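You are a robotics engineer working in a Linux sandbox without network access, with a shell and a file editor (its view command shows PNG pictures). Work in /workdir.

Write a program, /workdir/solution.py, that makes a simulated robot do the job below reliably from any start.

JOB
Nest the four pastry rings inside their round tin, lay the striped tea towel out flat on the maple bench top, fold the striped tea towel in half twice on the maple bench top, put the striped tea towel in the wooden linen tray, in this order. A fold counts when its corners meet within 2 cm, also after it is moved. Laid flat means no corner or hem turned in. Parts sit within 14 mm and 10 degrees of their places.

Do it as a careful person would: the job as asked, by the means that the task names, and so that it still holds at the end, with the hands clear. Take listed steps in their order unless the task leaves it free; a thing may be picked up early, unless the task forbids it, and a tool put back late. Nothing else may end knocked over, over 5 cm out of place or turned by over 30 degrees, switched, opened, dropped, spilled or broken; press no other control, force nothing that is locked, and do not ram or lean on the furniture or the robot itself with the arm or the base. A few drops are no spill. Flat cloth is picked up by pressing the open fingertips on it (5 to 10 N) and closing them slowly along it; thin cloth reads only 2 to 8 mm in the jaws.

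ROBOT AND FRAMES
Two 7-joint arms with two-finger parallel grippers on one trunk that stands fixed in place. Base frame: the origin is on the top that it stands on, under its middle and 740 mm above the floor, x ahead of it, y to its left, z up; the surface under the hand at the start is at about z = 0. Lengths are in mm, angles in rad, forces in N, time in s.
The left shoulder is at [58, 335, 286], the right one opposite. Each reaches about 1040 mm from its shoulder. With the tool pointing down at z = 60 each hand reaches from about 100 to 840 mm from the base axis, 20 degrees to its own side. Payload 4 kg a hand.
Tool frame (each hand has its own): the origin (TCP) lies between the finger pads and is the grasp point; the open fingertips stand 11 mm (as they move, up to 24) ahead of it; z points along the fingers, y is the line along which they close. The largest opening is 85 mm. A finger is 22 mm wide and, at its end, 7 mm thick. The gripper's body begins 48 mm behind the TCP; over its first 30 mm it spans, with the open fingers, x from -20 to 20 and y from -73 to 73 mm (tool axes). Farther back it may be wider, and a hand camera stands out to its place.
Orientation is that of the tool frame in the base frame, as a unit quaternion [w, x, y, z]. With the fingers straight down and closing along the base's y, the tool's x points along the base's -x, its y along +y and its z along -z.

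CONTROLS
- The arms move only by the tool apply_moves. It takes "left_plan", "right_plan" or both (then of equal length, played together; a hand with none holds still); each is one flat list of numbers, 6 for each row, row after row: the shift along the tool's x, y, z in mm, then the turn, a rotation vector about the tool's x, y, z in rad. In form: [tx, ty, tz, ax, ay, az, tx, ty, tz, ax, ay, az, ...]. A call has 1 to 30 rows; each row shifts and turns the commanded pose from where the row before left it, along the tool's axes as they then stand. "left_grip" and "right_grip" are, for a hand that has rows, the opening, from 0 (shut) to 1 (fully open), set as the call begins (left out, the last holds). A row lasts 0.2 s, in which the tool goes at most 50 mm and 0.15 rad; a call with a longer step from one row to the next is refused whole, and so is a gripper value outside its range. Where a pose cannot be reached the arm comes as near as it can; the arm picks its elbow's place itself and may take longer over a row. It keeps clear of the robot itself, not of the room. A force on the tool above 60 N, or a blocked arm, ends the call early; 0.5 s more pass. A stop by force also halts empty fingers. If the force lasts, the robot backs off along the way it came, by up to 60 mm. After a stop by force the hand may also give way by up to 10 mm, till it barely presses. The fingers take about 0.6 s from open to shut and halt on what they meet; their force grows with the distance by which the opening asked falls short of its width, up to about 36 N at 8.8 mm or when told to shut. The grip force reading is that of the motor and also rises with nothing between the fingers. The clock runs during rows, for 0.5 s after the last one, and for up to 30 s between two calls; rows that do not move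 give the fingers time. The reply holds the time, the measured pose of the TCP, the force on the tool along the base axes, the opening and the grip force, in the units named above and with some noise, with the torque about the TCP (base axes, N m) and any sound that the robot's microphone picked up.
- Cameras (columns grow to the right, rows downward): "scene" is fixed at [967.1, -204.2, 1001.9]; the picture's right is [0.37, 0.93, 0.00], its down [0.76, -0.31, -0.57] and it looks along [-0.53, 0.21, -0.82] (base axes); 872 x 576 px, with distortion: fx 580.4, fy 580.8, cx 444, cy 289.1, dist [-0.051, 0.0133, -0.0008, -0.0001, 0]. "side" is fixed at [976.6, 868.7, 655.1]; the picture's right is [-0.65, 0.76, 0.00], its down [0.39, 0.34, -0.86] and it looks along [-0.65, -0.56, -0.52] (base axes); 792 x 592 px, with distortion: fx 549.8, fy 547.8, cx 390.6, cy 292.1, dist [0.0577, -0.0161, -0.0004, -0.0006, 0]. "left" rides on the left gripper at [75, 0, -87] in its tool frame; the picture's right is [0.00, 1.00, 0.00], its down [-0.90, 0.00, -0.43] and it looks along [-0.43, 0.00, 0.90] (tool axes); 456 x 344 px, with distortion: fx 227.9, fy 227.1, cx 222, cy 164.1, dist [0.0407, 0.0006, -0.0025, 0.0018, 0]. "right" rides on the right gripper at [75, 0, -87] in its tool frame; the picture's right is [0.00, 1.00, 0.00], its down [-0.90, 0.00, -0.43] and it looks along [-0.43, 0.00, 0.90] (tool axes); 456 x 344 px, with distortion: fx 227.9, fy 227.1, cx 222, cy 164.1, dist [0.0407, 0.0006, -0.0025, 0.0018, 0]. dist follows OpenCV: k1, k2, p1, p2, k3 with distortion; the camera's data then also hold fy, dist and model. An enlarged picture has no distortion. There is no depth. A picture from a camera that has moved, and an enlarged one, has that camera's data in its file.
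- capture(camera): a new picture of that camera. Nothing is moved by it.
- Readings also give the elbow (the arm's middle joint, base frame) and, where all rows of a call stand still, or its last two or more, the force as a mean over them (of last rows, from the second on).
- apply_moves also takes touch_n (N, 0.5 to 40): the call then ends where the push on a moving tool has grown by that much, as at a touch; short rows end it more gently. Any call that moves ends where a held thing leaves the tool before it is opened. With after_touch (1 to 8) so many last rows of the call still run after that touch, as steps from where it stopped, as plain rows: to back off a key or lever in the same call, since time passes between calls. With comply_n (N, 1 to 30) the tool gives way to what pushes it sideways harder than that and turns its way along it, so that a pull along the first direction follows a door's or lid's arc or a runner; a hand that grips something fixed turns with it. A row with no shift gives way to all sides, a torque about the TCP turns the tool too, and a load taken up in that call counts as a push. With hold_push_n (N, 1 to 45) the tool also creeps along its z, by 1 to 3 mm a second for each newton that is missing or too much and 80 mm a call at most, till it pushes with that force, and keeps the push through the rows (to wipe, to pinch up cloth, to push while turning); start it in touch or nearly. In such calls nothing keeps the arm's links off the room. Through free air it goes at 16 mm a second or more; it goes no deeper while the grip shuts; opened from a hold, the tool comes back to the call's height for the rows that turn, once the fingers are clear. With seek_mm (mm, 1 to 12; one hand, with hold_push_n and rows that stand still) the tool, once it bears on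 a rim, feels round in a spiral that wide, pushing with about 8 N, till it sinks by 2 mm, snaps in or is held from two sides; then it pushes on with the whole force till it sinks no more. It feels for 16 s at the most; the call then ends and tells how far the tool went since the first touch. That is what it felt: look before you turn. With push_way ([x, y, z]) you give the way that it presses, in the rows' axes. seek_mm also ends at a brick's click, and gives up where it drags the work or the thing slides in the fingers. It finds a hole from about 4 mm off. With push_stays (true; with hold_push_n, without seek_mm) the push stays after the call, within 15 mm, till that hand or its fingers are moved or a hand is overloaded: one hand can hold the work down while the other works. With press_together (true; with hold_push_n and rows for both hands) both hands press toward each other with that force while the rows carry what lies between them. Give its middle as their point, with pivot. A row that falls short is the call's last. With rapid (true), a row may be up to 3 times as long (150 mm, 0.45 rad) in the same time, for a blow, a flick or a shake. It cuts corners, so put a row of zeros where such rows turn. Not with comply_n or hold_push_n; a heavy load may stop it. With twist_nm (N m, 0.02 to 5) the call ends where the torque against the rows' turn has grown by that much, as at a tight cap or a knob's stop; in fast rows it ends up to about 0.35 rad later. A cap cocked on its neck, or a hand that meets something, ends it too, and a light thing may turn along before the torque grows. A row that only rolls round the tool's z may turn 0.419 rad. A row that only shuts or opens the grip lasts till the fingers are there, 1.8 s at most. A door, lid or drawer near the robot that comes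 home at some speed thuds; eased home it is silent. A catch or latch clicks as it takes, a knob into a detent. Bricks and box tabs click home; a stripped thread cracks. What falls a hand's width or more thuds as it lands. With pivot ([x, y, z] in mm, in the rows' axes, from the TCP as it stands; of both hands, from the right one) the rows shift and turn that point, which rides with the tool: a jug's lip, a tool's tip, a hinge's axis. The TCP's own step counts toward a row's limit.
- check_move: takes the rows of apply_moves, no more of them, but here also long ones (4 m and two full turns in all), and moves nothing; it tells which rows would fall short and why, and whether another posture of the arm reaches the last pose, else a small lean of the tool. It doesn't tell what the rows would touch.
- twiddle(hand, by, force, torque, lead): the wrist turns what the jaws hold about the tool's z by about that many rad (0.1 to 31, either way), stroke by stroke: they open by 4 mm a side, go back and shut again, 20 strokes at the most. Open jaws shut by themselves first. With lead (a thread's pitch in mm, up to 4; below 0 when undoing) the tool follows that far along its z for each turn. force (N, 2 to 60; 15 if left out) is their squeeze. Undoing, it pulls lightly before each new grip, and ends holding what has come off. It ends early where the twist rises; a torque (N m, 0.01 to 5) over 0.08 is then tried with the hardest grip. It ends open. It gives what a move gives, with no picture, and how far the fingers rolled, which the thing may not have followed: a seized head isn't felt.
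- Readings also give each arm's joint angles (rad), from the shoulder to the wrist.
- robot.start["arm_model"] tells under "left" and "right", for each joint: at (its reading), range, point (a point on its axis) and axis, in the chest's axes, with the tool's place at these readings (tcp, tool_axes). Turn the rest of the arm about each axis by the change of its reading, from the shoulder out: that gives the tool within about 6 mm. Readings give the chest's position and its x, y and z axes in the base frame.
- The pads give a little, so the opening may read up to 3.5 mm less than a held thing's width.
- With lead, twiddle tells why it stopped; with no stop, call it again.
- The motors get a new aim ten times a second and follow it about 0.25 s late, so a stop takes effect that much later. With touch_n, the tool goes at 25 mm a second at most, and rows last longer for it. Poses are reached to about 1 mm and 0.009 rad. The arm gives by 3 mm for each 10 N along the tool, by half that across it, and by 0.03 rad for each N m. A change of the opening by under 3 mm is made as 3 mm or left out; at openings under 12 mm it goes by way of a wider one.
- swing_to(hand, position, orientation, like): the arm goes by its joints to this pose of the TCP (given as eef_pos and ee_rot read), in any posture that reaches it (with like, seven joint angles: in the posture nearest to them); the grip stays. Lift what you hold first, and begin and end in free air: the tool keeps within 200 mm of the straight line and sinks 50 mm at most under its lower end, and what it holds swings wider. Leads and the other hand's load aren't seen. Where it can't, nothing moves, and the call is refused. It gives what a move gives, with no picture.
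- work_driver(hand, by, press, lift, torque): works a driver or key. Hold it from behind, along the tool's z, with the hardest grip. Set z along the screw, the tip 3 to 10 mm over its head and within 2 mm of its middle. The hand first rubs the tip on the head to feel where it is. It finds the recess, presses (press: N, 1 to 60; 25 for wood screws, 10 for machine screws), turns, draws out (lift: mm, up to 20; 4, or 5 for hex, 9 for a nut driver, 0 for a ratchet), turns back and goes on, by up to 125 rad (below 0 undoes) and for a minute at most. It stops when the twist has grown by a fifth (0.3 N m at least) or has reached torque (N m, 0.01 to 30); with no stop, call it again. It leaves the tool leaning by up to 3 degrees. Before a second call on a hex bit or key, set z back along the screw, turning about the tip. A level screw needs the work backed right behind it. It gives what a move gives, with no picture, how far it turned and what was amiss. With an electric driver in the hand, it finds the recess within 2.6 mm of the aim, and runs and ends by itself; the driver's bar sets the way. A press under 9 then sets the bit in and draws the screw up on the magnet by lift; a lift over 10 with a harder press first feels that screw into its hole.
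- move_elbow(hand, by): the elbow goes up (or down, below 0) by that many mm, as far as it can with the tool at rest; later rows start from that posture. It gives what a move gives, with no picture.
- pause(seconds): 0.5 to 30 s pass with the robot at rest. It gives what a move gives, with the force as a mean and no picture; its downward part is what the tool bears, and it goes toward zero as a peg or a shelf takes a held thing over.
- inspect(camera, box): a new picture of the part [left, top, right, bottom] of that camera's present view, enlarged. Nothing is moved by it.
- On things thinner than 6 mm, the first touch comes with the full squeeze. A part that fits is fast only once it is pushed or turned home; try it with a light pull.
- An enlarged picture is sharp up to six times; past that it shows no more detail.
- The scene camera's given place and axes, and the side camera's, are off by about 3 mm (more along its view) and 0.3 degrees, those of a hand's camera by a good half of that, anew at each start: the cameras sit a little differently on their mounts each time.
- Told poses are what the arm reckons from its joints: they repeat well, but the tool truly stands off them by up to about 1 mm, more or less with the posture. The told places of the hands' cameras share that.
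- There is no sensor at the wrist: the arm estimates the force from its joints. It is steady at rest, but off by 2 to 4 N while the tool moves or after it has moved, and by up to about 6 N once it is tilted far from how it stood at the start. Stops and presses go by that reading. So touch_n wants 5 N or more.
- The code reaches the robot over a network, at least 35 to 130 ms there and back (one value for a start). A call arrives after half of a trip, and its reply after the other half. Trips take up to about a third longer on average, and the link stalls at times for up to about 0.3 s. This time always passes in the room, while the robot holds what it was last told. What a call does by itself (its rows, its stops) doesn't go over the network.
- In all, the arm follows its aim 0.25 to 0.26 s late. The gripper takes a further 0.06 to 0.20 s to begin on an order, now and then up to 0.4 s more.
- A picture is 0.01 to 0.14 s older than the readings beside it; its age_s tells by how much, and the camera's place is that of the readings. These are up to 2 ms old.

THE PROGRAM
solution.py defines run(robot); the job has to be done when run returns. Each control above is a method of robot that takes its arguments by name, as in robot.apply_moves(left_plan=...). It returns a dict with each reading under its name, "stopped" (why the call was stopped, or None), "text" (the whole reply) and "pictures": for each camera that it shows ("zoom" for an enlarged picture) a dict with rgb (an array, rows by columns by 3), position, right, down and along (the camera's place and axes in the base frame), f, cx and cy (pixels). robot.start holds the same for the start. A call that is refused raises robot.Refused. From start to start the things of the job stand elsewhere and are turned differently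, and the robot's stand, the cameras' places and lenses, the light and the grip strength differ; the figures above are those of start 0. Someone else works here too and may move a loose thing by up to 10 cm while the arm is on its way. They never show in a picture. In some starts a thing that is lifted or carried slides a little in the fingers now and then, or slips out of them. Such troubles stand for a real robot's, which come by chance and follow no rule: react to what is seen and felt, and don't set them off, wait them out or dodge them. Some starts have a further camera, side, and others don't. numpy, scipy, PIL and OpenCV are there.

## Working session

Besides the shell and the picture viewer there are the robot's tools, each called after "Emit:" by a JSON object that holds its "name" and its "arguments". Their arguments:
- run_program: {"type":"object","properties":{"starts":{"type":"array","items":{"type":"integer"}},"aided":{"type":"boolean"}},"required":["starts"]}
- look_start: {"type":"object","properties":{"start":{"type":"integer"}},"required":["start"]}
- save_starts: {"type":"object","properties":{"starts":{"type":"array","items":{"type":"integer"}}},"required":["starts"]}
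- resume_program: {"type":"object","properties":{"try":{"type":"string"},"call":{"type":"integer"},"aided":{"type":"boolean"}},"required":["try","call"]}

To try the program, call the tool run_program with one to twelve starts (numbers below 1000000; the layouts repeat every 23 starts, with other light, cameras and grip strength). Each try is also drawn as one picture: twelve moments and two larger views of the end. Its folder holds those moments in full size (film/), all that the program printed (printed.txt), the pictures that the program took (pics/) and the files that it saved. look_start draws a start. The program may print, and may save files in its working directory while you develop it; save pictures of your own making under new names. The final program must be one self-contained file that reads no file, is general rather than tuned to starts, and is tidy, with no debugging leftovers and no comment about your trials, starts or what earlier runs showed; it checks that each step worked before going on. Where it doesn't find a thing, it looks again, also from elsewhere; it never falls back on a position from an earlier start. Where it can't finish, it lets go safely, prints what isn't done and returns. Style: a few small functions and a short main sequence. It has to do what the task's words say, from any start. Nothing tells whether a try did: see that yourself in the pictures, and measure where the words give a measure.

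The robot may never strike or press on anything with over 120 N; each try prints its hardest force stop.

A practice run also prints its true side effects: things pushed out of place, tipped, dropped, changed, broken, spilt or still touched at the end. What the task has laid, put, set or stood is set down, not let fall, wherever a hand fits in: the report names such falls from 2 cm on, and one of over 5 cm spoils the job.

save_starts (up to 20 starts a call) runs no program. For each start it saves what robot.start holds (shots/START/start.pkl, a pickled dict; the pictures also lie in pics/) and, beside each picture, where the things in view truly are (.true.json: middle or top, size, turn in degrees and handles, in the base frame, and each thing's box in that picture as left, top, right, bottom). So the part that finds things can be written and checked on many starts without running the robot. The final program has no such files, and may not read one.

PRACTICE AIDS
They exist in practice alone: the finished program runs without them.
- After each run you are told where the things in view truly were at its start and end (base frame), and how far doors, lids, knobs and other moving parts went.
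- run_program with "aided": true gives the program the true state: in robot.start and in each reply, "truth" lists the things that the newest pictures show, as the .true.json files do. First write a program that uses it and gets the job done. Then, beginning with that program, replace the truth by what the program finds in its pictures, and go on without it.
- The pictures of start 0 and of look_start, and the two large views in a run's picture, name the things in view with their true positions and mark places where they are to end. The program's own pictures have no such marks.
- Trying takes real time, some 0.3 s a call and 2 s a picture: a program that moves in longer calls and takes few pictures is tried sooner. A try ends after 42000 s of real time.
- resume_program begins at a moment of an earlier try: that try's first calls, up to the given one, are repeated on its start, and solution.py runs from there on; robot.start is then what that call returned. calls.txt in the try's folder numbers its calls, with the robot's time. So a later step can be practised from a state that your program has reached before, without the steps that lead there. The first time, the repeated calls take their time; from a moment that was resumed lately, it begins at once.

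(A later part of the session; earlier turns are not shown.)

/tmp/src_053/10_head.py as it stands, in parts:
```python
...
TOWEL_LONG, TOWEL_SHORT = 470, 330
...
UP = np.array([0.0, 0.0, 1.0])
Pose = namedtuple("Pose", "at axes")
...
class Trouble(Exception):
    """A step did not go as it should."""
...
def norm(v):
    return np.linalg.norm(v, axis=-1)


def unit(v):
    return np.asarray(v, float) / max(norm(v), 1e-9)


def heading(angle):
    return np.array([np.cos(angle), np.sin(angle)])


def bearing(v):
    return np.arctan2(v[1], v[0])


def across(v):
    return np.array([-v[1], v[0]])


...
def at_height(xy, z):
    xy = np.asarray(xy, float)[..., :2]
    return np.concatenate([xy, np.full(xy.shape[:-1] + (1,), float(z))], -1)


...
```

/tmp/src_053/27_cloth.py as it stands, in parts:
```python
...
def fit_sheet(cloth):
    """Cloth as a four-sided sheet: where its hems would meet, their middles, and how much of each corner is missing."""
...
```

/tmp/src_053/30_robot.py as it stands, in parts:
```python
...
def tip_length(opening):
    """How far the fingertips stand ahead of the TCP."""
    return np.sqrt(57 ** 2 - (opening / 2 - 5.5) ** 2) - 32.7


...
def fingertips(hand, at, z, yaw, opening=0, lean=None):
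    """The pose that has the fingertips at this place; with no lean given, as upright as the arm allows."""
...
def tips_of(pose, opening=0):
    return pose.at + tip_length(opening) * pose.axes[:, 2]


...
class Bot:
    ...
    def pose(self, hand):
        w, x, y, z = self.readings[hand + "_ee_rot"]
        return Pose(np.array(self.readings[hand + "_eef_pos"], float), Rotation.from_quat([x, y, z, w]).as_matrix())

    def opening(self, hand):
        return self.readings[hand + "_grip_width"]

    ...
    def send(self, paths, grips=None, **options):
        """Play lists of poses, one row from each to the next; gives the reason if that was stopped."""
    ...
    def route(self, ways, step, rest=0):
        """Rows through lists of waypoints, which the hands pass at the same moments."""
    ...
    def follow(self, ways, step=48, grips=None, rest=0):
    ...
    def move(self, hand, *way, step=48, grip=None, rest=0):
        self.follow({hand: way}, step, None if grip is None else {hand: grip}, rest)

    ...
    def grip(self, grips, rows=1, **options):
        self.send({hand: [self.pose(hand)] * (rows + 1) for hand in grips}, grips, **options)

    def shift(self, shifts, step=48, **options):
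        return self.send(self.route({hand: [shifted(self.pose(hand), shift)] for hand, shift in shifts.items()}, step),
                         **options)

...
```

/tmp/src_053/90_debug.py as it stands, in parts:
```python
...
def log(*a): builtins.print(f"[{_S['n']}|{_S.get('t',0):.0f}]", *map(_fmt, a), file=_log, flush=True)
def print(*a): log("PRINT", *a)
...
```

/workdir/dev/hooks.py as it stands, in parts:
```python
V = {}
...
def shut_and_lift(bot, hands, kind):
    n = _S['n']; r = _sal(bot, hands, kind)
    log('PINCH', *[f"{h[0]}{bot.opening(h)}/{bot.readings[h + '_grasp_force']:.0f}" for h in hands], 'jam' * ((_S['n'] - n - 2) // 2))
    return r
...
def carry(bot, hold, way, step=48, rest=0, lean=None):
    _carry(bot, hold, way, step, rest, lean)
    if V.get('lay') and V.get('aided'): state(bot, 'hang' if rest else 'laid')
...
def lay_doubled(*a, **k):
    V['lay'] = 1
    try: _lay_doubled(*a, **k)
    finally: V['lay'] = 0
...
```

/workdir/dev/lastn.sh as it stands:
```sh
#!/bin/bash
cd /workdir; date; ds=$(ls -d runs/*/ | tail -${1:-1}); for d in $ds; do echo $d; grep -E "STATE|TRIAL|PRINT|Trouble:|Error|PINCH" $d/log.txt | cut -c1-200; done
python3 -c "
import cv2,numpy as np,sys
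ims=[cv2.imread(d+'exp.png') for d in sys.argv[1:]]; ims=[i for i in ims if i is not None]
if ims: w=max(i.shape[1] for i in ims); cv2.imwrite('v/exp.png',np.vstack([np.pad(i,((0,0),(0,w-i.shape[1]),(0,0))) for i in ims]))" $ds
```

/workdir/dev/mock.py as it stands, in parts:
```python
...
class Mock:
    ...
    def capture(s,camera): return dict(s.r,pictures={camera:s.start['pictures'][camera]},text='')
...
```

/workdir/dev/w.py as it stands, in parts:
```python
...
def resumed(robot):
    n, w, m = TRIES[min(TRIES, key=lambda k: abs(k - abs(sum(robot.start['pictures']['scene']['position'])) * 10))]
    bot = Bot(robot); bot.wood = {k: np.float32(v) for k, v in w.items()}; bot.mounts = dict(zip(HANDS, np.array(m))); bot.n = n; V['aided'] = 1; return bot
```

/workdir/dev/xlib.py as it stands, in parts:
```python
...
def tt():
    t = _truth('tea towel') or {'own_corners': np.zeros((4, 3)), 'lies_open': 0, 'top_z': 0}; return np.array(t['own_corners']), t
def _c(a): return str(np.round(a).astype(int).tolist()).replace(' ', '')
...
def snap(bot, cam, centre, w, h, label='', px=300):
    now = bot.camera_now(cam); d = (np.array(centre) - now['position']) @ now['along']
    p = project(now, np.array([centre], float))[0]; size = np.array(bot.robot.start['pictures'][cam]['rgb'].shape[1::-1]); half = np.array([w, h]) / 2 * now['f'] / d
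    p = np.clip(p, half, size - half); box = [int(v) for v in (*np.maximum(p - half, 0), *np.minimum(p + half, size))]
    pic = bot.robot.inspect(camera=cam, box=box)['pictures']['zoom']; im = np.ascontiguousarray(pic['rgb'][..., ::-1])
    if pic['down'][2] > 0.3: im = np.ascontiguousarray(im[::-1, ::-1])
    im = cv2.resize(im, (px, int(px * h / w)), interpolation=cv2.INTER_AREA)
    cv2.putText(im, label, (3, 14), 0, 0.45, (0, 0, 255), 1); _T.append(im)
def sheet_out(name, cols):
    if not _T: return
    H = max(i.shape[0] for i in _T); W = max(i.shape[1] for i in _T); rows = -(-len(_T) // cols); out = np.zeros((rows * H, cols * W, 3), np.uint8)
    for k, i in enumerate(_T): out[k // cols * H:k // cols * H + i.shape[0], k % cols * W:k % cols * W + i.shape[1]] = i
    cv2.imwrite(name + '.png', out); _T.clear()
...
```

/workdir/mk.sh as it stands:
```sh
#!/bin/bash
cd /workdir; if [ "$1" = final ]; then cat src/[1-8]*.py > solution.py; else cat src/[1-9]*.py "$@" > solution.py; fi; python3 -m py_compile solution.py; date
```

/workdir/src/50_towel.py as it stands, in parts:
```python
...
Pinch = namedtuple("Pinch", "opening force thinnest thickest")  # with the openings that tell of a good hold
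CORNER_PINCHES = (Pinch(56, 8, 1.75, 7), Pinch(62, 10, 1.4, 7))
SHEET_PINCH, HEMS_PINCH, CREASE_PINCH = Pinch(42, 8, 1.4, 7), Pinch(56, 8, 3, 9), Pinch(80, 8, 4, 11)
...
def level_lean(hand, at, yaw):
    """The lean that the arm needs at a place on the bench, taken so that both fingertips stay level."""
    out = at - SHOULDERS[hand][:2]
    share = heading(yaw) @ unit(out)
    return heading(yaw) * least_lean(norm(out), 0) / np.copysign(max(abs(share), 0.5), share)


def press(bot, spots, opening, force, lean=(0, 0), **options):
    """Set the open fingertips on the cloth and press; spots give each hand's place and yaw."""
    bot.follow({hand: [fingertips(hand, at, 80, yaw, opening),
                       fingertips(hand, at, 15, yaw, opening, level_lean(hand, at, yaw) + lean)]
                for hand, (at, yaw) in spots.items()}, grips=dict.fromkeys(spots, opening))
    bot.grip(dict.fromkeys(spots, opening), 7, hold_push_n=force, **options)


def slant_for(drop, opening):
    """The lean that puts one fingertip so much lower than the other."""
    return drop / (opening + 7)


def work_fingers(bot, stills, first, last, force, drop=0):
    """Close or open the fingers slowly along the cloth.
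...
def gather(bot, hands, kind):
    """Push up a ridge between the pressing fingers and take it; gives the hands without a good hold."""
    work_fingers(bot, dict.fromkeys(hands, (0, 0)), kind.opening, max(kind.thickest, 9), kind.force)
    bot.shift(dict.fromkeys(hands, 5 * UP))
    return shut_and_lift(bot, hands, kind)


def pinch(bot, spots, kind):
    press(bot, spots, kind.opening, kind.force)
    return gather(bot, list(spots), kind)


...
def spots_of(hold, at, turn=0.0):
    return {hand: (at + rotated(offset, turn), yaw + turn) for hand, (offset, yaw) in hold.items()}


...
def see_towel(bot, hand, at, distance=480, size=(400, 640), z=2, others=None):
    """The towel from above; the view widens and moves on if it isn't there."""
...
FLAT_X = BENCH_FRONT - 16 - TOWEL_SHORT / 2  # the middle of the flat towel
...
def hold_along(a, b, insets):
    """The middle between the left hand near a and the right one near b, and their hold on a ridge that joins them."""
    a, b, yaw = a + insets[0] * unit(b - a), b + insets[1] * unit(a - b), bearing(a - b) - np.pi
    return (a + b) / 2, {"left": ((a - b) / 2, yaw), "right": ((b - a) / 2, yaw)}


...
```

```bash
cd /workdir; cat > dev/y1.py <<'E'

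def rel(bot, tag, v=None, pic=None):
    bot.robot.capture(camera='scene'); c, t = tt(); q = c[V['order']]; o = q[:, :2] - q[1:3, :2].mean(0)
    if v is None: log('STATE', tag, _c(q), 'w', bot.opening('left'), bot.opening('right')); return
    log('STATE', tag, 'v', _c(o @ v), 'u', _c(o @ across(v)), 'z', _c(q[:, 2]), 'all', f'{max(norm(a - b) for a in c for b in c):.0f}', 'at', _c(q[1:3].mean(0)), 'top', t['top_z'], 'w', bot.opening('left'), bot.opening('right'))
def shot(bot, hand, tag, w=130, h=100): snap(bot, hand, at_height(tips_of(bot.pose(hand), bot.opening(hand)), min(12, 0) + max(tips_of(bot.pose(hand), bot.opening(hand))[2], 8)), w, h, tag, 300)
def find_order(bot, sheet):
    bot.robot.capture(camera='scene'); c, t = tt(); far = np.argsort(-c[:, 0]); f, n = far[:2], far[2:]
    V['order'] = ORDERS.get(bot.n) or [f[np.argmax(c[f, 2])], f[np.argmin(c[f, 2])], n[np.argmin(c[n, 2])], n[np.argmax(c[n, 2])]]
ORDERS = {}
def free_tent(bot, spots, height, kind, left=SHEET_PINCH):
    (crease, yaw), (hems, _) = spots["left"], spots["right"]
    if all(pinch(bot, {"left": spots["left"]}, k) for k in (left, CORNER_PINCHES[1])): raise Trouble("no crease")
    shot(bot, 'left', f"L {bot.opening('left')}")
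    slope = np.arcsin(height / norm(crease - hems))
    bot.follow({"left": [fingertips("left", hems + (crease - hems) * np.cos(slope), height, yaw)], "right": [fingertips("right", hems + (0, -40), 150, yaw - np.pi, kind.opening)]}, 30, grips={'right': kind.opening})
    bot.move('right', fingertips("right", hems, 45, yaw - np.pi, kind.opening)); snap(bot, 'right', at_height(hems, 8), 170, 130, f'tent {height}', 300); rel(bot, 'tent')
    bot.move('right', fingertips("right", hems, 15, yaw - np.pi, kind.opening, level_lean('right', hems, yaw))); bot.grip({'right': kind.opening}, 7, hold_push_n=kind.force); shot(bot, 'right', 'pressed')
    bad = gather(bot, ['right'], kind); shot(bot, 'right', f"R {bot.opening('right')}", 90, 70); rel(bot, 'gathered')
    if bad: raise Trouble('no hems')
def fold2(bot, grasp, insets=(10, 14), flip=True, slant=1.05):
    sheet = fit_sheet(see_towel(bot, "left", (FLAT_X, 105), 480, (400, 340), 5)); y = sheet.hems.mean(0)[1]
    find_order(bot, sheet); rel(bot, 'doubled')
    middle, length, way = np.array([290, y + 10]), TOWEL_SHORT / 2, heading(-0.17)
    crease, hem = sheet.hems[[0, 2]]; at, hold = hold_along(crease, hem, insets)
    grasp(bot, spots_of(hold, at))
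    if flip: hold['right'] = (hold['right'][0], hold['right'][1] - np.pi)
    carry(bot, hold, [(at, length + 20, 0)], 20, 3); rel(bot, 'hang', heading(0)); V['at'] = middle
    if V.get('stop'): return
    V['aided'] = 0; lay_doubled(bot, hold, length, middle + way * (length / 2 - 10), way, bearing(across(way)) - bearing(crease - hem), slant=slant); rel(bot, 'FOLDED', -way)
def _run(robot):
    bot = resumed(robot); V['stop'] = 1
    h, k = {124: (70, Pinch(80, 8, 3, 9)), 125: (50, Pinch(56, 8, 3, 9)), 127: (90, Pinch(80, 8, 3, 9))}[bot.n]
    try: fold2(bot, lambda b, s: free_tent(b, s, h, k))
    except Trouble as t: print(t)
    finally: sheet_out('exp', 4)
E
./mk.sh dev/xlib.py dev/hooks.py dev/w.py dev/y1.py
```

```text
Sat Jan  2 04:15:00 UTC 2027
```

Emit:
{"name": "resume_program", "arguments": {"try": "054_start127", "call": 105, "aided": true}}

```text
start 127: the program ran to its end; ended at 213 s after 40 calls; force stops 0; side effects: striped towel is still touched; picture: runs/055_start127/film.png
truly, at the start (base frame, mm): shallow round tin middle [507.0, 499.0, 17.0], turned 167.0 degrees; red pastry ring middle [395.0, 593.0, 24.0], turned -105.0 degrees; yellow pastry ring middle [402.0, 321.0, 14.0], turned 134.0 degrees; green pastry ring middle [335.0, 591.0, 24.0], turned -87.0 degrees; blue pastry ring middle [368.0, 463.0, 24.0], turned -122.0 degrees; striped tea towel middle [374.0, 87.0, 19.0], its own corners [[369.0, 123.0, 1.0], [308.0, -17.0, 1.0], [396.0, 31.0, 22.0], [478.0, 233.0, 2.0]], 20% lying open; maple bench top top [182.0, 130.0, 0.0], turned 90.0 degrees; wooden linen tray top [331.0, -299.0, 6.0], turned 89.0 degrees; wooden linen tray middle [331.0, -299.0, 15.0], turned 89.0 degrees
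truly, at the end (base frame, mm): shallow round tin middle [507.0, 499.0, 17.0], turned 167.0 degrees; red pastry ring middle [395.0, 593.0, 24.0], turned -105.0 degrees; yellow pastry ring middle [400.0, 319.0, 14.0], turned 136.0 degrees; green pastry ring middle [335.0, 591.0, 24.0], turned -87.0 degrees; blue pastry ring middle [368.0, 463.0, 24.0], turned -122.0 degrees; striped tea towel middle [394.0, 96.0, 124.0], its own corners [[389.0, -23.0, 53.0], [396.0, -19.0, 73.0], [373.0, -24.0, 57.0], [380.0, -17.0, 55.0]], 6% lying open; maple bench top top [182.0, 130.0, 0.0], turned 90.0 degrees; wooden linen tray top [331.0, -299.0, 6.0], turned 89.0 degrees; long drying board middle [402.0, 500.0, 5.0], turned 90.0 degrees; wooden linen tray middle [331.0, -299.0, 15.0], turned 89.0 degrees
truly, parts that move: cream bakery box right back ear turns from 90 (shut) to 0 (open) degrees: 0 at the start, 0 to 0 on the way, 0 at the end; cream bakery box right lid wing turns from 90 (shut) to 0 (open) degrees: 0 at the start, 0 to 0 on the way, 0 at the end; cream bakery box right side turns from 90 (shut) to 0 (open) degrees: 0 at the start, 0 to 0 on the way, 0 at the end; cream bakery box back wall turns from 90 (shut) to 0 (open) degrees: -0 at the start, -0 to -0 on the way, -0 at the end; cream bakery box lid turns from 90 (shut) to 0 (open) degrees: 0 at the start, 0 to 0 on the way, 0 at the end; cream bakery box right front ear turns from 90 (shut) to 0 (open) degrees: -0 at the start, -0 to -0 on the way, -0 at the end; cream bakery box front wall turns from 90 (shut) to 0 (open) degrees: -0 at the start, -0 to -0 on the way, -0 at the end; cream bakery box wall top turns from 90 (shut) to 0 (open) degrees: -0 at the start, -0 to -0 on the way, -0 at the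 end
```

Emit:
{"name": "resume_program", "arguments": {"try": "054_start124", "call": 112, "aided": true}}

```text
start 124: the program ran to its end; ended at 217 s after 40 calls; force stops 0; side effects: striped towel is still touched; picture: runs/056_start124/film.png
truly, at the start (base frame, mm): shallow round tin middle [503.0, 492.0, 17.0], turned 26.0 degrees; red pastry ring middle [524.0, 357.0, 24.0], turned -87.0 degrees; yellow pastry ring middle [398.0, 257.0, 14.0], turned -42.0 degrees; green pastry ring middle [308.0, 472.0, 24.0], turned -19.0 degrees; blue pastry ring middle [450.0, 366.0, 24.0], turned 142.0 degrees; striped tea towel middle [406.0, 64.0, 21.0], its own corners [[397.0, 95.0, 1.0], [304.0, -20.0, 1.0], [418.0, -6.0, 26.0], [551.0, 177.0, 2.0]], 21% lying open; maple bench top top [182.0, 30.0, 0.0], turned 90.0 degrees; wooden linen tray top [328.0, -384.0, 6.0], turned 76.0 degrees; long drying board middle [398.0, 395.0, 5.0], turned 100.0 degrees
truly, at the end (base frame, mm): shallow round tin middle [503.0, 492.0, 17.0], turned 26.0 degrees; red pastry ring middle [524.0, 357.0, 24.0], turned -87.0 degrees; yellow pastry ring middle [392.0, 264.0, 14.0], turned -48.0 degrees; green pastry ring middle [308.0, 472.0, 24.0], turned -19.0 degrees; blue pastry ring middle [450.0, 366.0, 24.0], turned 142.0 degrees; striped tea towel middle [394.0, 100.0, 124.0], its own corners [[400.0, -18.0, 55.0], [416.0, -20.0, 64.0], [374.0, -19.0, 56.0], [389.0, -12.0, 55.0]], 7% lying open; maple bench top top [182.0, 30.0, 0.0], turned 90.0 degrees; wooden linen tray top [327.0, -411.0, 6.0], turned 76.0 degrees; long drying board middle [398.0, 395.0, 5.0], turned 100.0 degrees
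truly, parts that move: cream bakery box right front ear turns from 90 (shut) to 0 (open) degrees: -0 at the start, -0 to -0 on the way, -0 at the end; cream bakery box inner wall turns from 90 (shut) to 0 (open) degrees: 0 at the start, 0 to 0 on the way, 0 at the end; cream bakery box wall top turns from 90 (shut) to 0 (open) degrees: -0 at the start, -0 to -0 on the way, -0 at the end; cream bakery box front wall turns from 90 (shut) to 0 (open) degrees: -0 at the start, -0 to -0 on the way, -0 at the end; cream bakery box right lid wing turns from 90 (shut) to 0 (open) degrees: 0 at the start, 0 to 0 on the way, 0 at the end; cream bakery box right back ear turns from 90 (shut) to 0 (open) degrees: 0 at the start, 0 to 0 on the way, 0 at the end; cream bakery box right side turns from 90 (shut) to 0 (open) degrees: 0 at the start, 0 to 0 on the way, 0 at the end; cream bakery box lid turns from 90 (shut) to 0 (open) degrees: 0 at the start, 0 to 0 on the way, 0 at the end
```

```bash
cd /workdir; dev/lastn.sh 2; grep -h " real " runs/05[56]*/log.txt
```

```text
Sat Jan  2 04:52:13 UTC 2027
runs/055_start127/
[4|174] STATE doubled [[559,-6,5],[565,-4,1],[228,-5,1],[228,-5,1]] w 84.70 23.60
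[14|188] PINCH l3.4/28 
[19|194] STATE tent [[552,27,4],[559,29,1],[236,27,1],[236,27,1]] w 3.40 80.20
[33|209] PINCH r4.6/34 
[35|209] STATE gathered [[508,6,6],[524,9,1],[266,12,1],[266,12,1]] w 3.40 4.60
[37|213] STATE hang v [11,4,-4,-4] u [1,-3,3,3] z [73,53,55,55] all 28 at [384,-20,54] top 220.00 w 3.40 4.60
runs/056_start124/
[4|175] STATE doubled [[559,-10,3],[562,-5,1],[225,-1,1],[224,-10,4]] w 85.10 24.40
[14|192] PINCH l3.3/43 
[19|198] STATE tent [[555,19,4],[558,22,1],[231,24,1],[229,17,5]] w 3.30 79.90
[33|214] PINCH r4.3/43 
[35|214] STATE gathered [[518,1,4],[525,3,1],[260,10,1],[262,1,5]] w 3.30 4.30
[37|217] STATE hang v [22,6,-6,-20] u [-5,-3,3,-4] z [65,55,55,56] all 42 at [394,-15,55] top 218.00 w 3.30 4.30
[37|213] real 272.22
[37|217] real 204.81
```

View /workdir/v/exp.png

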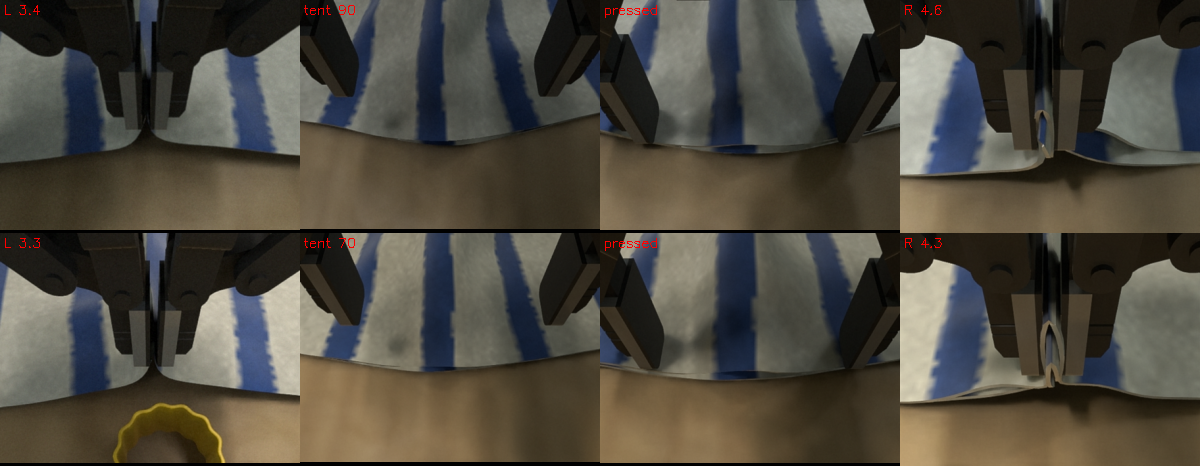

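```bash
cd /workdir; cat > dev/y2.py <<'E'

def free_tent(bot, spots, heights, kind, left=SHEET_PINCH, slack=0):
    (crease, yaw), (hems, _) = spots["left"], spots["right"]
    if all(pinch(bot, {"left": spots["left"]}, k) for k in (left, CORNER_PINCHES[1])): raise Trouble("no crease")
    def top(h, s=0): return fingertips("left", hems + unit(crease - hems) * (np.sqrt(norm(crease - hems) ** 2 - h ** 2) - s), h, yaw)
    bot.follow({"left": [top(60), top(heights[0])], "right": [fingertips("right", hems + (0, -60), 200, yaw - np.pi, kind.opening), fingertips("right", hems + (0, -10), 70, yaw - np.pi, kind.opening)]}, 30, grips={'right': kind.opening})
    for h in heights:
        if h != heights[0]: bot.move('left', top(h), step=20)
        snap(bot, 'right', at_height(hems, 12), 170, 130, f'tent {h}', 300); rel(bot, 'tent')
    bot.follow({'left': [top(h - slack)], 'right': [fingertips("right", hems, 15, yaw - np.pi, kind.opening, level_lean('right', hems, yaw))]}, 20); bot.grip({'right': kind.opening}, 7, hold_push_n=kind.force); shot(bot, 'right', 'pressed')
    bad = gather(bot, ['right'], kind); shot(bot, 'right', f"R {bot.opening('right')}", 90, 70); rel(bot, 'gathered')
    if bad: raise Trouble('no hems')
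def _run(robot):
    bot = resumed(robot); V['stop'] = 1
    h, k = {124: ((100, 115, 130), Pinch(80, 8, 3, 9)), 127: ((120, 140, 155), Pinch(80, 8, 3, 9))}[bot.n]
    try: fold2(bot, lambda b, s: free_tent(b, s, h, k, slack=6), (10, 22))
    except Trouble as t: print(t)
    finally: sheet_out('exp', 5)
E
./mk.sh dev/xlib.py dev/hooks.py dev/w.py dev/y1.py dev/y2.py
```

```text
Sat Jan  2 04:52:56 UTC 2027
```

Emit:
{"name": "resume_program", "arguments": {"try": "054_start127", "call": 105, "aided": true}}

```text
start 127: the program ran to its end; ended at 214 s after 44 calls; force stops 0; side effects: striped towel is still touched; picture: runs/057_start127/film.png
truly, at the start (base frame, mm): shallow round tin middle [507.0, 499.0, 17.0], turned 167.0 degrees; red pastry ring middle [395.0, 593.0, 24.0], turned -105.0 degrees; yellow pastry ring middle [402.0, 321.0, 14.0], turned 134.0 degrees; green pastry ring middle [335.0, 591.0, 24.0], turned -87.0 degrees; blue pastry ring middle [368.0, 463.0, 24.0], turned -122.0 degrees; striped tea towel middle [374.0, 87.0, 19.0], its own corners [[369.0, 123.0, 1.0], [308.0, -17.0, 1.0], [396.0, 31.0, 22.0], [478.0, 233.0, 2.0]], 20% lying open; maple bench top top [182.0, 130.0, 0.0], turned 90.0 degrees; wooden linen tray top [331.0, -299.0, 6.0], turned 89.0 degrees; wooden linen tray middle [331.0, -299.0, 15.0], turned 89.0 degrees
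truly, at the end (base frame, mm): shallow round tin middle [507.0, 499.0, 17.0], turned 167.0 degrees; red pastry ring middle [395.0, 593.0, 24.0], turned -105.0 degrees; yellow pastry ring middle [400.0, 319.0, 14.0], turned 136.0 degrees; green pastry ring middle [335.0, 591.0, 24.0], turned -87.0 degrees; blue pastry ring middle [368.0, 463.0, 24.0], turned -122.0 degrees; striped tea towel middle [392.0, 93.0, 135.0], its own corners [[423.0, -10.0, 75.0], [421.0, -6.0, 105.0], [405.0, -16.0, 77.0], [410.0, -17.0, 75.0]], 9% lying open; maple bench top top [182.0, 130.0, 0.0], turned 90.0 degrees; wooden linen tray top [331.0, -299.0, 6.0], turned 89.0 degrees; long drying board middle [402.0, 500.0, 5.0], turned 90.0 degrees; wooden linen tray middle [331.0, -299.0, 15.0], turned 89.0 degrees
truly, parts that move: cream bakery box right back ear turns from 90 (shut) to 0 (open) degrees: 0 at the start, 0 to 0 on the way, 0 at the end; cream bakery box right lid wing turns from 90 (shut) to 0 (open) degrees: 0 at the start, 0 to 0 on the way, 0 at the end; cream bakery box right side turns from 90 (shut) to 0 (open) degrees: 0 at the start, 0 to 0 on the way, 0 at the end; cream bakery box lid turns from 90 (shut) to 0 (open) degrees: 0 at the start, 0 to 0 on the way, 0 at the end; cream bakery box back wall turns from 90 (shut) to 0 (open) degrees: -0 at the start, -0 to -0 on the way, -0 at the end; cream bakery box lid flap turns from 90 (shut) to 0 (open) degrees: 0 at the start, 0 to 0 on the way, 0 at the end; cream bakery box right front ear turns from 90 (shut) to 0 (open) degrees: -0 at the start, -0 to -0 on the way, -0 at the end; cream bakery box front wall turns from 90 (shut) to 0 (open) degrees: -0 at the start, -0 to -0 on the way, -0 at the end
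```

Emit:
{"name": "resume_program", "arguments": {"try": "054_start124", "call": 112, "aided": true}}

```text
start 124: the program ran to its end; ended at 214 s after 44 calls; force stops 0; side effects: striped towel is still touched; picture: runs/058_start124/film.png
truly, at the start (base frame, mm): shallow round tin middle [503.0, 492.0, 17.0], turned 26.0 degrees; red pastry ring middle [524.0, 357.0, 24.0], turned -87.0 degrees; yellow pastry ring middle [398.0, 257.0, 14.0], turned -42.0 degrees; green pastry ring middle [308.0, 472.0, 24.0], turned -19.0 degrees; blue pastry ring middle [450.0, 366.0, 24.0], turned 142.0 degrees; striped tea towel middle [406.0, 64.0, 21.0], its own corners [[397.0, 95.0, 1.0], [304.0, -20.0, 1.0], [418.0, -6.0, 26.0], [551.0, 177.0, 2.0]], 21% lying open; maple bench top top [182.0, 30.0, 0.0], turned 90.0 degrees; wooden linen tray top [328.0, -384.0, 6.0], turned 76.0 degrees; long drying board middle [398.0, 395.0, 5.0], turned 100.0 degrees
truly, at the end (base frame, mm): shallow round tin middle [503.0, 492.0, 17.0], turned 26.0 degrees; red pastry ring middle [524.0, 357.0, 24.0], turned -87.0 degrees; yellow pastry ring middle [392.0, 264.0, 14.0], turned -48.0 degrees; green pastry ring middle [308.0, 472.0, 24.0], turned -19.0 degrees; blue pastry ring middle [450.0, 366.0, 24.0], turned 142.0 degrees; striped tea towel middle [393.0, 97.0, 133.0], its own corners [[386.0, 2.0, 67.0], [397.0, 7.0, 73.0], [358.0, -24.0, 84.0], [380.0, -25.0, 82.0]], 8% lying open; maple bench top top [182.0, 30.0, 0.0], turned 90.0 degrees; wooden linen tray top [327.0, -411.0, 6.0], turned 76.0 degrees; long drying board middle [398.0, 395.0, 5.0], turned 100.0 degrees
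truly, parts that move: cream bakery box right lid wing turns from 90 (shut) to 0 (open) degrees: 0 at the start, 0 to 0 on the way, 0 at the end; cream bakery box right back ear turns from 90 (shut) to 0 (open) degrees: 0 at the start, 0 to 0 on the way, 0 at the end; cream bakery box lid flap turns from 90 (shut) to 0 (open) degrees: 0 at the start, 0 to 0 on the way, 0 at the end; cream bakery box lid turns from 90 (shut) to 0 (open) degrees: 0 at the start, 0 to 0 on the way, 0 at the end; small pan clasp turns from 0 (shut) to 90 (open) degrees: 90 at the start, 90 to 90 on the way, 90 at the end; cream bakery box back wall turns from 90 (shut) to 0 (open) degrees: -0 at the start, -0 to -0 on the way, -0 at the end; cream bakery box right side turns from 90 (shut) to 0 (open) degrees: 0 at the start, 0 to 0 on the way, 0 at the end; cream bakery box right front ear turns from 90 (shut) to 0 (open) degrees: -0 at the start, -0 to -0 on the way, -0 at the end
```

```bash
cd /workdir; dev/lastn.sh 2; grep -h " real " runs/05[78]*/log.txt
```

```text
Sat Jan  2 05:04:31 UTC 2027
runs/057_start127/
[4|174] STATE doubled [[559,-6,5],[565,-4,1],[228,-5,1],[228,-5,1]] w 84.70 23.60
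[14|188] PINCH l3.4/28 
[17|193] STATE tent [[548,36,4],[555,38,1],[241,40,1],[241,40,1]] w 3.40 80.20
[20|194] STATE tent [[543,46,5],[549,49,1],[249,54,1],[249,54,1]] w 3.40 80.20
[23|195] STATE tent [[535,54,5],[541,58,1],[261,65,1],[261,65,1]] w 3.40 80.20
[37|211] PINCH r4.2/42 
[39|211] STATE gathered [[493,28,5],[504,31,1],[290,39,1],[290,39,1]] w 3.40 4.20
[41|214] STATE hang v [4,7,-7,-7] u [8,4,-4,-4] z [104,75,75,75] all 34 at [418,-13,75] top 231.00 w 3.40 4.20
runs/058_start124/
[4|175] STATE doubled [[559,-10,3],[562,-5,1],[225,-1,1],[224,-10,4]] w 85.10 24.40
[14|188] PINCH l3.3/43 
[17|192] STATE tent [[551,32,4],[555,35,1],[235,36,1],[234,29,5]] w 3.30 79.90
[20|193] STATE tent [[548,38,4],[552,41,1],[240,44,1],[237,37,5]] w 3.30 79.90
[23|194] STATE tent [[545,44,4],[549,48,1],[243,48,1],[240,41,4]] w 3.30 79.90
[37|210] PINCH r4.0/40 
[39|210] STATE gathered [[505,22,4],[509,24,1],[278,26,1],[278,17,4]] w 3.30 4.00
[41|214] STATE hang v [14,2,-2,-24] u [18,14,-14,-14] z [73,67,82,84] all 52 at [384,-12,74] top 228.00 w 3.30 4.00
[41|214] real 276.03
[41|214] real 178.10
```

View /workdir/v/exp.png

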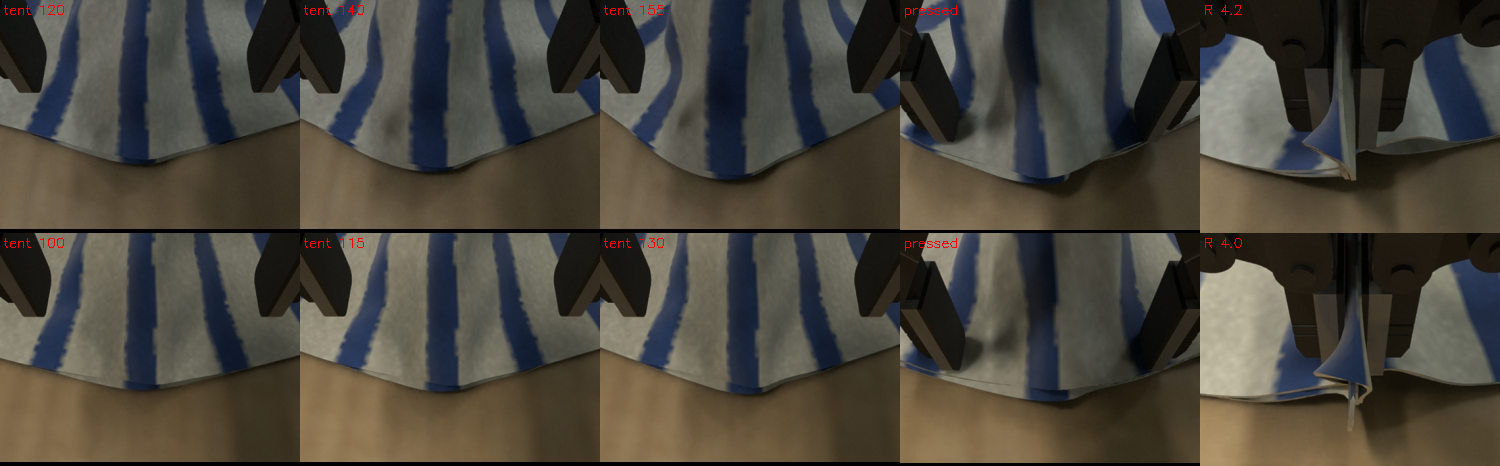

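```bash
cd /workdir; cat > dev/y2.py <<'E'

def twice(bot, spots, slope, first, second, lower):
    (crease, yaw), (hems, _) = spots["left"], spots["right"]
    if all(pinch(bot, {"left": spots["left"]}, k) for k in (SHEET_PINCH, CORNER_PINCHES[1])): raise Trouble("no crease")
    def top(a): return fingertips("left", hems + (crease - hems) * np.cos(a), norm(crease - hems) * np.sin(a), yaw)
    press(bot, {'right': (hems, yaw - np.pi)}, first, 8, push_stays=True)
    bot.move('left', top(slope / 2), top(slope), step=20)
    work_fingers(bot, {'right': (0, 0)}, first, 9, 8); bot.shift({'right': 5 * UP}); bot.grip({'right': 0}); shot(bot, 'right', f"R {bot.opening('right')}", 90, 70); rel(bot, 'first')
    bot.grip({'right': 0}, 4, hold_push_n=8); work_fingers(bot, {'right': (0, 0)}, 4, second, 8); shot(bot, 'right', 'opened', 110, 85); rel(bot, 'opened')
    if lower:
        bot.grip({'right': second}, 2, hold_push_n=8, push_stays=True); bot.move('left', top(lower), step=20); shot(bot, 'right', 'lowered', 110, 85)
    work_fingers(bot, {'right': (0, 0)}, second, 9, 8); bot.shift({'right': 5 * UP}); bad = shut_and_lift(bot, ['right'], HEMS_PINCH)
    shot(bot, 'right', f"R {bot.opening('right')}", 90, 70); rel(bot, 'gathered')
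    if bad: raise Trouble('no hems')
def _run(robot):
    bot = resumed(robot); V['stop'] = 1
    a = {124: (0.4, 56, 58, 0.15), 127: (0.4, 56, 58, 0)}[bot.n]
    try: fold2(bot, lambda b, s: twice(b, s, *a), (10, 13))
    except Trouble as t: print(t)
    finally: sheet_out('exp', 4)
E
./mk.sh dev/xlib.py dev/hooks.py dev/w.py dev/y1.py dev/y2.py
```

```text
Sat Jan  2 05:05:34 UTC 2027
```

Emit:
{"name": "resume_program", "arguments": {"try": "054_start127", "call": 105, "aided": true}}

```text
start 127: the program ran to its end; ended at 231 s after 55 calls; force stops 0; side effects: striped towel is still touched; picture: runs/059_start127/film.png
truly, at the start (base frame, mm): shallow round tin middle [507.0, 499.0, 17.0], turned 167.0 degrees; red pastry ring middle [395.0, 593.0, 24.0], turned -105.0 degrees; yellow pastry ring middle [402.0, 321.0, 14.0], turned 134.0 degrees; green pastry ring middle [335.0, 591.0, 24.0], turned -87.0 degrees; blue pastry ring middle [368.0, 463.0, 24.0], turned -122.0 degrees; striped tea towel middle [374.0, 87.0, 19.0], its own corners [[369.0, 123.0, 1.0], [308.0, -17.0, 1.0], [396.0, 31.0, 22.0], [478.0, 233.0, 2.0]], 20% lying open; maple bench top top [182.0, 130.0, 0.0], turned 90.0 degrees; wooden linen tray top [331.0, -299.0, 6.0], turned 89.0 degrees; wooden linen tray middle [331.0, -299.0, 15.0], turned 89.0 degrees
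truly, at the end (base frame, mm): shallow round tin middle [507.0, 499.0, 17.0], turned 167.0 degrees; red pastry ring middle [395.0, 593.0, 24.0], turned -105.0 degrees; yellow pastry ring middle [400.0, 319.0, 14.0], turned 136.0 degrees; green pastry ring middle [335.0, 591.0, 24.0], turned -87.0 degrees; blue pastry ring middle [368.0, 463.0, 24.0], turned -122.0 degrees; striped tea towel middle [395.0, 128.0, 95.0], its own corners [[468.0, 77.0, 1.0], [395.0, -3.0, 53.0], [388.0, -5.0, 32.0], [322.0, 100.0, 1.0]], 13% lying open; maple bench top top [182.0, 130.0, 0.0], turned 90.0 degrees; wooden linen tray top [331.0, -299.0, 6.0], turned 89.0 degrees; long drying board middle [402.0, 500.0, 5.0], turned 90.0 degrees; wooden linen tray middle [331.0, -299.0, 15.0], turned 89.0 degrees
truly, parts that move: cream bakery box right back ear turns from 90 (shut) to 0 (open) degrees: 0 at the start, 0 to 0 on the way, 0 at the end; cream bakery box right lid wing turns from 90 (shut) to 0 (open) degrees: 0 at the start, 0 to 0 on the way, 0 at the end; cream bakery box right side turns from 90 (shut) to 0 (open) degrees: 0 at the start, 0 to 0 on the way, 0 at the end; cream bakery box lid turns from 90 (shut) to 0 (open) degrees: 0 at the start, 0 to 0 on the way, 0 at the end; cream bakery box back wall turns from 90 (shut) to 0 (open) degrees: -0 at the start, -0 to -0 on the way, -0 at the end; cream bakery box lid flap turns from 90 (shut) to 0 (open) degrees: 0 at the start, 0 to 0 on the way, 0 at the end; cream bakery box right front ear turns from 90 (shut) to 0 (open) degrees: -0 at the start, -0 to -0 on the way, -0 at the end; cream bakery box front wall turns from 90 (shut) to 0 (open) degrees: -0 at the start, -0 to -0 on the way, -0 at the end
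```

Emit:
{"name": "resume_program", "arguments": {"try": "054_start124", "call": 112, "aided": true}}

```text
start 124: the program ran to its end; ended at 229 s after 54 calls; force stops 0; side effects: striped towel is still touched; picture: runs/060_start124/film.png
truly, at the start (base frame, mm): shallow round tin middle [503.0, 492.0, 17.0], turned 26.0 degrees; red pastry ring middle [524.0, 357.0, 24.0], turned -87.0 degrees; yellow pastry ring middle [398.0, 257.0, 14.0], turned -42.0 degrees; green pastry ring middle [308.0, 472.0, 24.0], turned -19.0 degrees; blue pastry ring middle [450.0, 366.0, 24.0], turned 142.0 degrees; striped tea towel middle [406.0, 64.0, 21.0], its own corners [[397.0, 95.0, 1.0], [304.0, -20.0, 1.0], [418.0, -6.0, 26.0], [551.0, 177.0, 2.0]], 21% lying open; maple bench top top [182.0, 30.0, 0.0], turned 90.0 degrees; wooden linen tray top [328.0, -384.0, 6.0], turned 76.0 degrees; long drying board middle [398.0, 395.0, 5.0], turned 100.0 degrees
truly, at the end (base frame, mm): shallow round tin middle [503.0, 492.0, 17.0], turned 26.0 degrees; red pastry ring middle [524.0, 357.0, 24.0], turned -87.0 degrees; yellow pastry ring middle [392.0, 264.0, 14.0], turned -48.0 degrees; green pastry ring middle [308.0, 472.0, 24.0], turned -19.0 degrees; blue pastry ring middle [450.0, 366.0, 24.0], turned 142.0 degrees; striped tea towel middle [393.0, 107.0, 114.0], its own corners [[406.0, -3.0, 30.0], [421.0, -11.0, 66.0], [379.0, -10.0, 35.0], [390.0, -1.0, 31.0]], 6% lying open; maple bench top top [182.0, 30.0, 0.0], turned 90.0 degrees; wooden linen tray top [327.0, -411.0, 6.0], turned 76.0 degrees; long drying board middle [398.0, 395.0, 5.0], turned 100.0 degrees
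truly, parts that move: cream bakery box right lid wing turns from 90 (shut) to 0 (open) degrees: 0 at the start, 0 to 0 on the way, 0 at the end; cream bakery box right back ear turns from 90 (shut) to 0 (open) degrees: 0 at the start, 0 to 0 on the way, 0 at the end; cream bakery box lid flap turns from 90 (shut) to 0 (open) degrees: 0 at the start, 0 to 0 on the way, 0 at the end; cream bakery box lid turns from 90 (shut) to 0 (open) degrees: 0 at the start, 0 to 0 on the way, 0 at the end; small pan clasp turns from 0 (shut) to 90 (open) degrees: 90 at the start, 90 to 90 on the way, 90 at the end; cream bakery box back wall turns from 90 (shut) to 0 (open) degrees: -0 at the start, -0 to -0 on the way, -0 at the end; cream bakery box right side turns from 90 (shut) to 0 (open) degrees: 0 at the start, 0 to 0 on the way, 0 at the end; cream bakery box right front ear turns from 90 (shut) to 0 (open) degrees: -0 at the start, -0 to -0 on the way, -0 at the end
```

```bash
cd /workdir; dev/lastn.sh 2; grep -h " real " runs/059*/log.txt runs/060*/log.txt
```

```text
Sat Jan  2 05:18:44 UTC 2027
runs/059_start127/
[4|174] STATE doubled [[559,-6,5],[565,-4,1],[228,-5,1],[228,-5,1]] w 84.70 23.60
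[14|189] PINCH l3.4/30 
[26|203] STATE first [[530,8,5],[543,14,1],[250,14,1],[250,14,1]] w 3.40 4.20
[35|211] STATE opened [[549,25,5],[560,30,1],[233,26,1],[233,26,1]] w 3.40 58.50
[48|227] PINCH r10.6/38 jamjam
[50|227] STATE gathered [[529,14,5],[544,21,1],[250,16,1],[250,16,1]] w 3.40 10.60
[52|230] STATE hang v [0,73,-73,-73] u [-92,-12,12,12] z [53,1,1,1] all 148 at [395,88,1] top 203.00 w 3.40 10.60
runs/060_start124/
[4|175] STATE doubled [[559,-10,3],[562,-5,1],[225,-1,1],[224,-10,4]] w 85.10 24.40
[14|188] PINCH l3.3/41 
[26|202] STATE first [[527,11,3],[539,16,1],[246,20,1],[245,12,5]] w 3.30 5.00
[35|210] STATE opened [[546,26,3],[556,31,1],[234,29,1],[232,21,4]] w 3.30 58.70
[47|226] PINCH r4.0/16 
[49|226] STATE gathered [[524,9,3],[539,15,1],[245,15,1],[244,7,4]] w 3.30 4.00
[51|229] STATE hang v [22,7,-7,-18] u [-9,-1,1,-8] z [66,30,31,35] all 51 at [398,-2,30] top 206.00 w 3.30 4.00
[52|230] real 261.13
[51|229] real 360.83
```

View /workdir/v/exp.png

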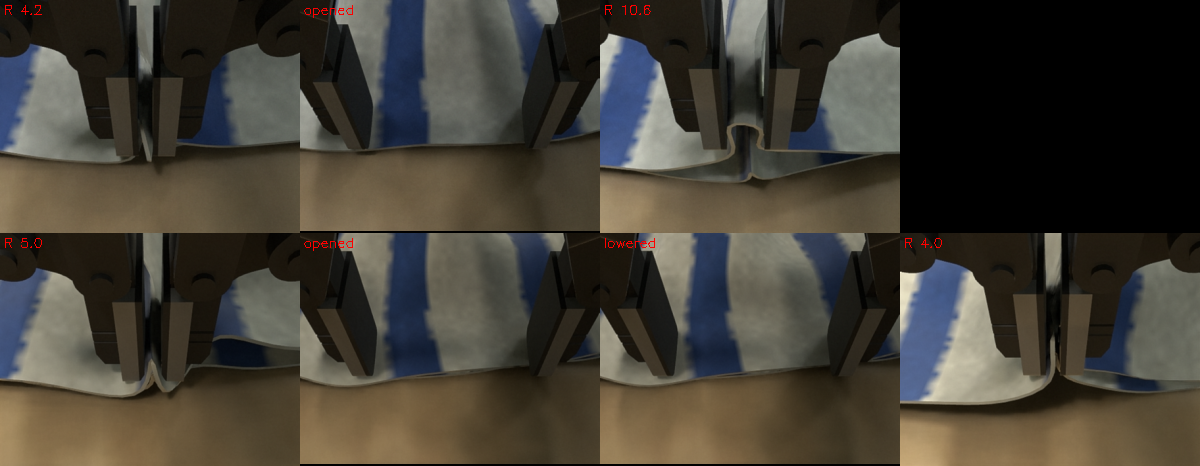

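```bash
cd /workdir; cat > dev/y2.py <<'E'

def filmed(bot, spots, slope, opening, force, still, drop):
    (crease, yaw), (hems, _) = spots["left"], spots["right"]; still = np.array(still, float)
    if all(pinch(bot, {"left": spots["left"]}, k) for k in (SHEET_PINCH, CORNER_PINCHES[1])): raise Trouble("no crease")
    def top(a): return fingertips("left", hems + (crease - hems) * np.cos(a), norm(crease - hems) * np.sin(a), yaw)
    press(bot, {'right': (hems, yaw - np.pi)}, opening, force, slant_for(drop, opening) * still, push_stays=True)
    bot.move('left', top(slope / 2), top(slope), step=20)
    ws = np.linspace(opening, 9, 6)
    for before, after in zip(ws, ws[1:]):
        pose = bot.pose('right'); tips = tips_of(pose, before) + at_height(still, 0) * (before - after) / 2
        bot.send(bot.route({'right': [Pose(tips - tip_length(before) * pose.axes[:, 2], pose.axes)]}, 48), {'right': after}, hold_push_n=force)
        snap(bot, 'right', at_height(tips[:2] + (0, -8), 10), 90, 60, f"{bot.opening('right')}", 360); rel(bot, f"{after:.0f} M{bot.readings['right_moment']} F{bot.readings['right_ft_force']}")
    bot.grip({'right': 0}); snap(bot, 'right', at_height(tips[:2] + (0, -8), 10), 90, 60, f"shut {bot.opening('right')}", 360); rel(bot, 'shut')
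    bad = shut_and_lift(bot, ['right'], HEMS_PINCH)
    shot(bot, 'right', f"R {bot.opening('right')}", 100, 75); rel(bot, 'gathered')
    if bad: raise Trouble('no hems')
def _run(robot):
    bot = resumed(robot); V['stop'] = 1
    a = {127: (0.35, 56, 8, (0, 0), 0), 124: (0.35, 56, 10, (-1, 0), 0.8)}[bot.n]
    try: fold2(bot, lambda b, s: filmed(b, s, *a), (10, 11))
    except Trouble as t: print(t)
    finally: sheet_out('exp', 4)
E
./mk.sh dev/xlib.py dev/hooks.py dev/w.py dev/y1.py dev/y2.py
```

```text
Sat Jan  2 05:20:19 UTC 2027
```

Emit:
{"name": "resume_program", "arguments": {"try": "054_start127", "call": 105, "aided": true}}

```text
start 127: the program ran to its end; ended at 214 s after 44 calls; force stops 0; side effects: striped towel is still touched; picture: runs/061_start127/film.png
truly, at the start (base frame, mm): shallow round tin middle [507.0, 499.0, 17.0], turned 167.0 degrees; red pastry ring middle [395.0, 593.0, 24.0], turned -105.0 degrees; yellow pastry ring middle [402.0, 321.0, 14.0], turned 134.0 degrees; green pastry ring middle [335.0, 591.0, 24.0], turned -87.0 degrees; blue pastry ring middle [368.0, 463.0, 24.0], turned -122.0 degrees; striped tea towel middle [374.0, 87.0, 19.0], its own corners [[369.0, 123.0, 1.0], [308.0, -17.0, 1.0], [396.0, 31.0, 22.0], [478.0, 233.0, 2.0]], 20% lying open; maple bench top top [182.0, 130.0, 0.0], turned 90.0 degrees; wooden linen tray top [331.0, -299.0, 6.0], turned 89.0 degrees; wooden linen tray middle [331.0, -299.0, 15.0], turned 89.0 degrees
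truly, at the end (base frame, mm): shallow round tin middle [507.0, 499.0, 17.0], turned 167.0 degrees; red pastry ring middle [395.0, 593.0, 24.0], turned -105.0 degrees; yellow pastry ring middle [400.0, 319.0, 14.0], turned 136.0 degrees; green pastry ring middle [335.0, 591.0, 24.0], turned -87.0 degrees; blue pastry ring middle [368.0, 463.0, 24.0], turned -122.0 degrees; striped tea towel middle [394.0, 104.0, 114.0], its own corners [[393.0, -7.0, 30.0], [413.0, -13.0, 54.0], [377.0, -11.0, 37.0], [384.0, -3.0, 32.0]], 7% lying open; maple bench top top [182.0, 130.0, 0.0], turned 90.0 degrees; wooden linen tray top [331.0, -299.0, 6.0], turned 89.0 degrees; long drying board middle [402.0, 500.0, 5.0], turned 90.0 degrees; wooden linen tray middle [331.0, -299.0, 15.0], turned 89.0 degrees
truly, parts that move: cream bakery box right back ear turns from 90 (shut) to 0 (open) degrees: 0 at the start, 0 to 0 on the way, 0 at the end; cream bakery box right lid wing turns from 90 (shut) to 0 (open) degrees: 0 at the start, 0 to 0 on the way, 0 at the end; cream bakery box right side turns from 90 (shut) to 0 (open) degrees: 0 at the start, 0 to 0 on the way, 0 at the end; cream bakery box lid turns from 90 (shut) to 0 (open) degrees: 0 at the start, 0 to 0 on the way, 0 at the end; cream bakery box back wall turns from 90 (shut) to 0 (open) degrees: -0 at the start, -0 to -0 on the way, -0 at the end; cream bakery box lid flap turns from 90 (shut) to 0 (open) degrees: 0 at the start, 0 to 0 on the way, 0 at the end; cream bakery box right front ear turns from 90 (shut) to 0 (open) degrees: -0 at the start, -0 to -0 on the way, -0 at the end; cream bakery box front wall turns from 90 (shut) to 0 (open) degrees: -0 at the start, -0 to -0 on the way, -0 at the end
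```

Emit:
{"name": "resume_program", "arguments": {"try": "054_start124", "call": 112, "aided": true}}

```text
start 124: the program ran to its end; ended at 213 s after 44 calls; force stops 0; side effects: striped towel is still touched; picture: runs/062_start124/film.png
truly, at the start (base frame, mm): shallow round tin middle [503.0, 492.0, 17.0], turned 26.0 degrees; red pastry ring middle [524.0, 357.0, 24.0], turned -87.0 degrees; yellow pastry ring middle [398.0, 257.0, 14.0], turned -42.0 degrees; green pastry ring middle [308.0, 472.0, 24.0], turned -19.0 degrees; blue pastry ring middle [450.0, 366.0, 24.0], turned 142.0 degrees; striped tea towel middle [406.0, 64.0, 21.0], its own corners [[397.0, 95.0, 1.0], [304.0, -20.0, 1.0], [418.0, -6.0, 26.0], [551.0, 177.0, 2.0]], 21% lying open; maple bench top top [182.0, 30.0, 0.0], turned 90.0 degrees; wooden linen tray top [328.0, -384.0, 6.0], turned 76.0 degrees; long drying board middle [398.0, 395.0, 5.0], turned 100.0 degrees
truly, at the end (base frame, mm): shallow round tin middle [503.0, 492.0, 17.0], turned 26.0 degrees; red pastry ring middle [524.0, 357.0, 24.0], turned -87.0 degrees; yellow pastry ring middle [392.0, 264.0, 14.0], turned -48.0 degrees; green pastry ring middle [308.0, 472.0, 24.0], turned -19.0 degrees; blue pastry ring middle [450.0, 366.0, 24.0], turned 142.0 degrees; striped tea towel middle [393.0, 107.0, 113.0], its own corners [[405.0, -4.0, 31.0], [419.0, -5.0, 40.0], [372.0, -6.0, 33.0], [385.0, -2.0, 32.0]], 6% lying open; maple bench top top [182.0, 30.0, 0.0], turned 90.0 degrees; wooden linen tray top [327.0, -411.0, 6.0], turned 76.0 degrees; long drying board middle [398.0, 395.0, 5.0], turned 100.0 degrees
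truly, parts that move: cream bakery box right lid wing turns from 90 (shut) to 0 (open) degrees: 0 at the start, 0 to 0 on the way, 0 at the end; cream bakery box right back ear turns from 90 (shut) to 0 (open) degrees: 0 at the start, 0 to 0 on the way, 0 at the end; cream bakery box lid flap turns from 90 (shut) to 0 (open) degrees: 0 at the start, 0 to 0 on the way, 0 at the end; cream bakery box lid turns from 90 (shut) to 0 (open) degrees: 0 at the start, 0 to 0 on the way, 0 at the end; cream bakery box back wall turns from 90 (shut) to 0 (open) degrees: -0 at the start, -0 to -0 on the way, -0 at the end; small pan clasp turns from 0 (shut) to 90 (open) degrees: 90 at the start, 90 to 90 on the way, 90 at the end; cream bakery box right side turns from 90 (shut) to 0 (open) degrees: 0 at the start, 0 to 0 on the way, 0 at the end; cream bakery box right front ear turns from 90 (shut) to 0 (open) degrees: -0 at the start, -0 to -0 on the way, -0 at the end
```

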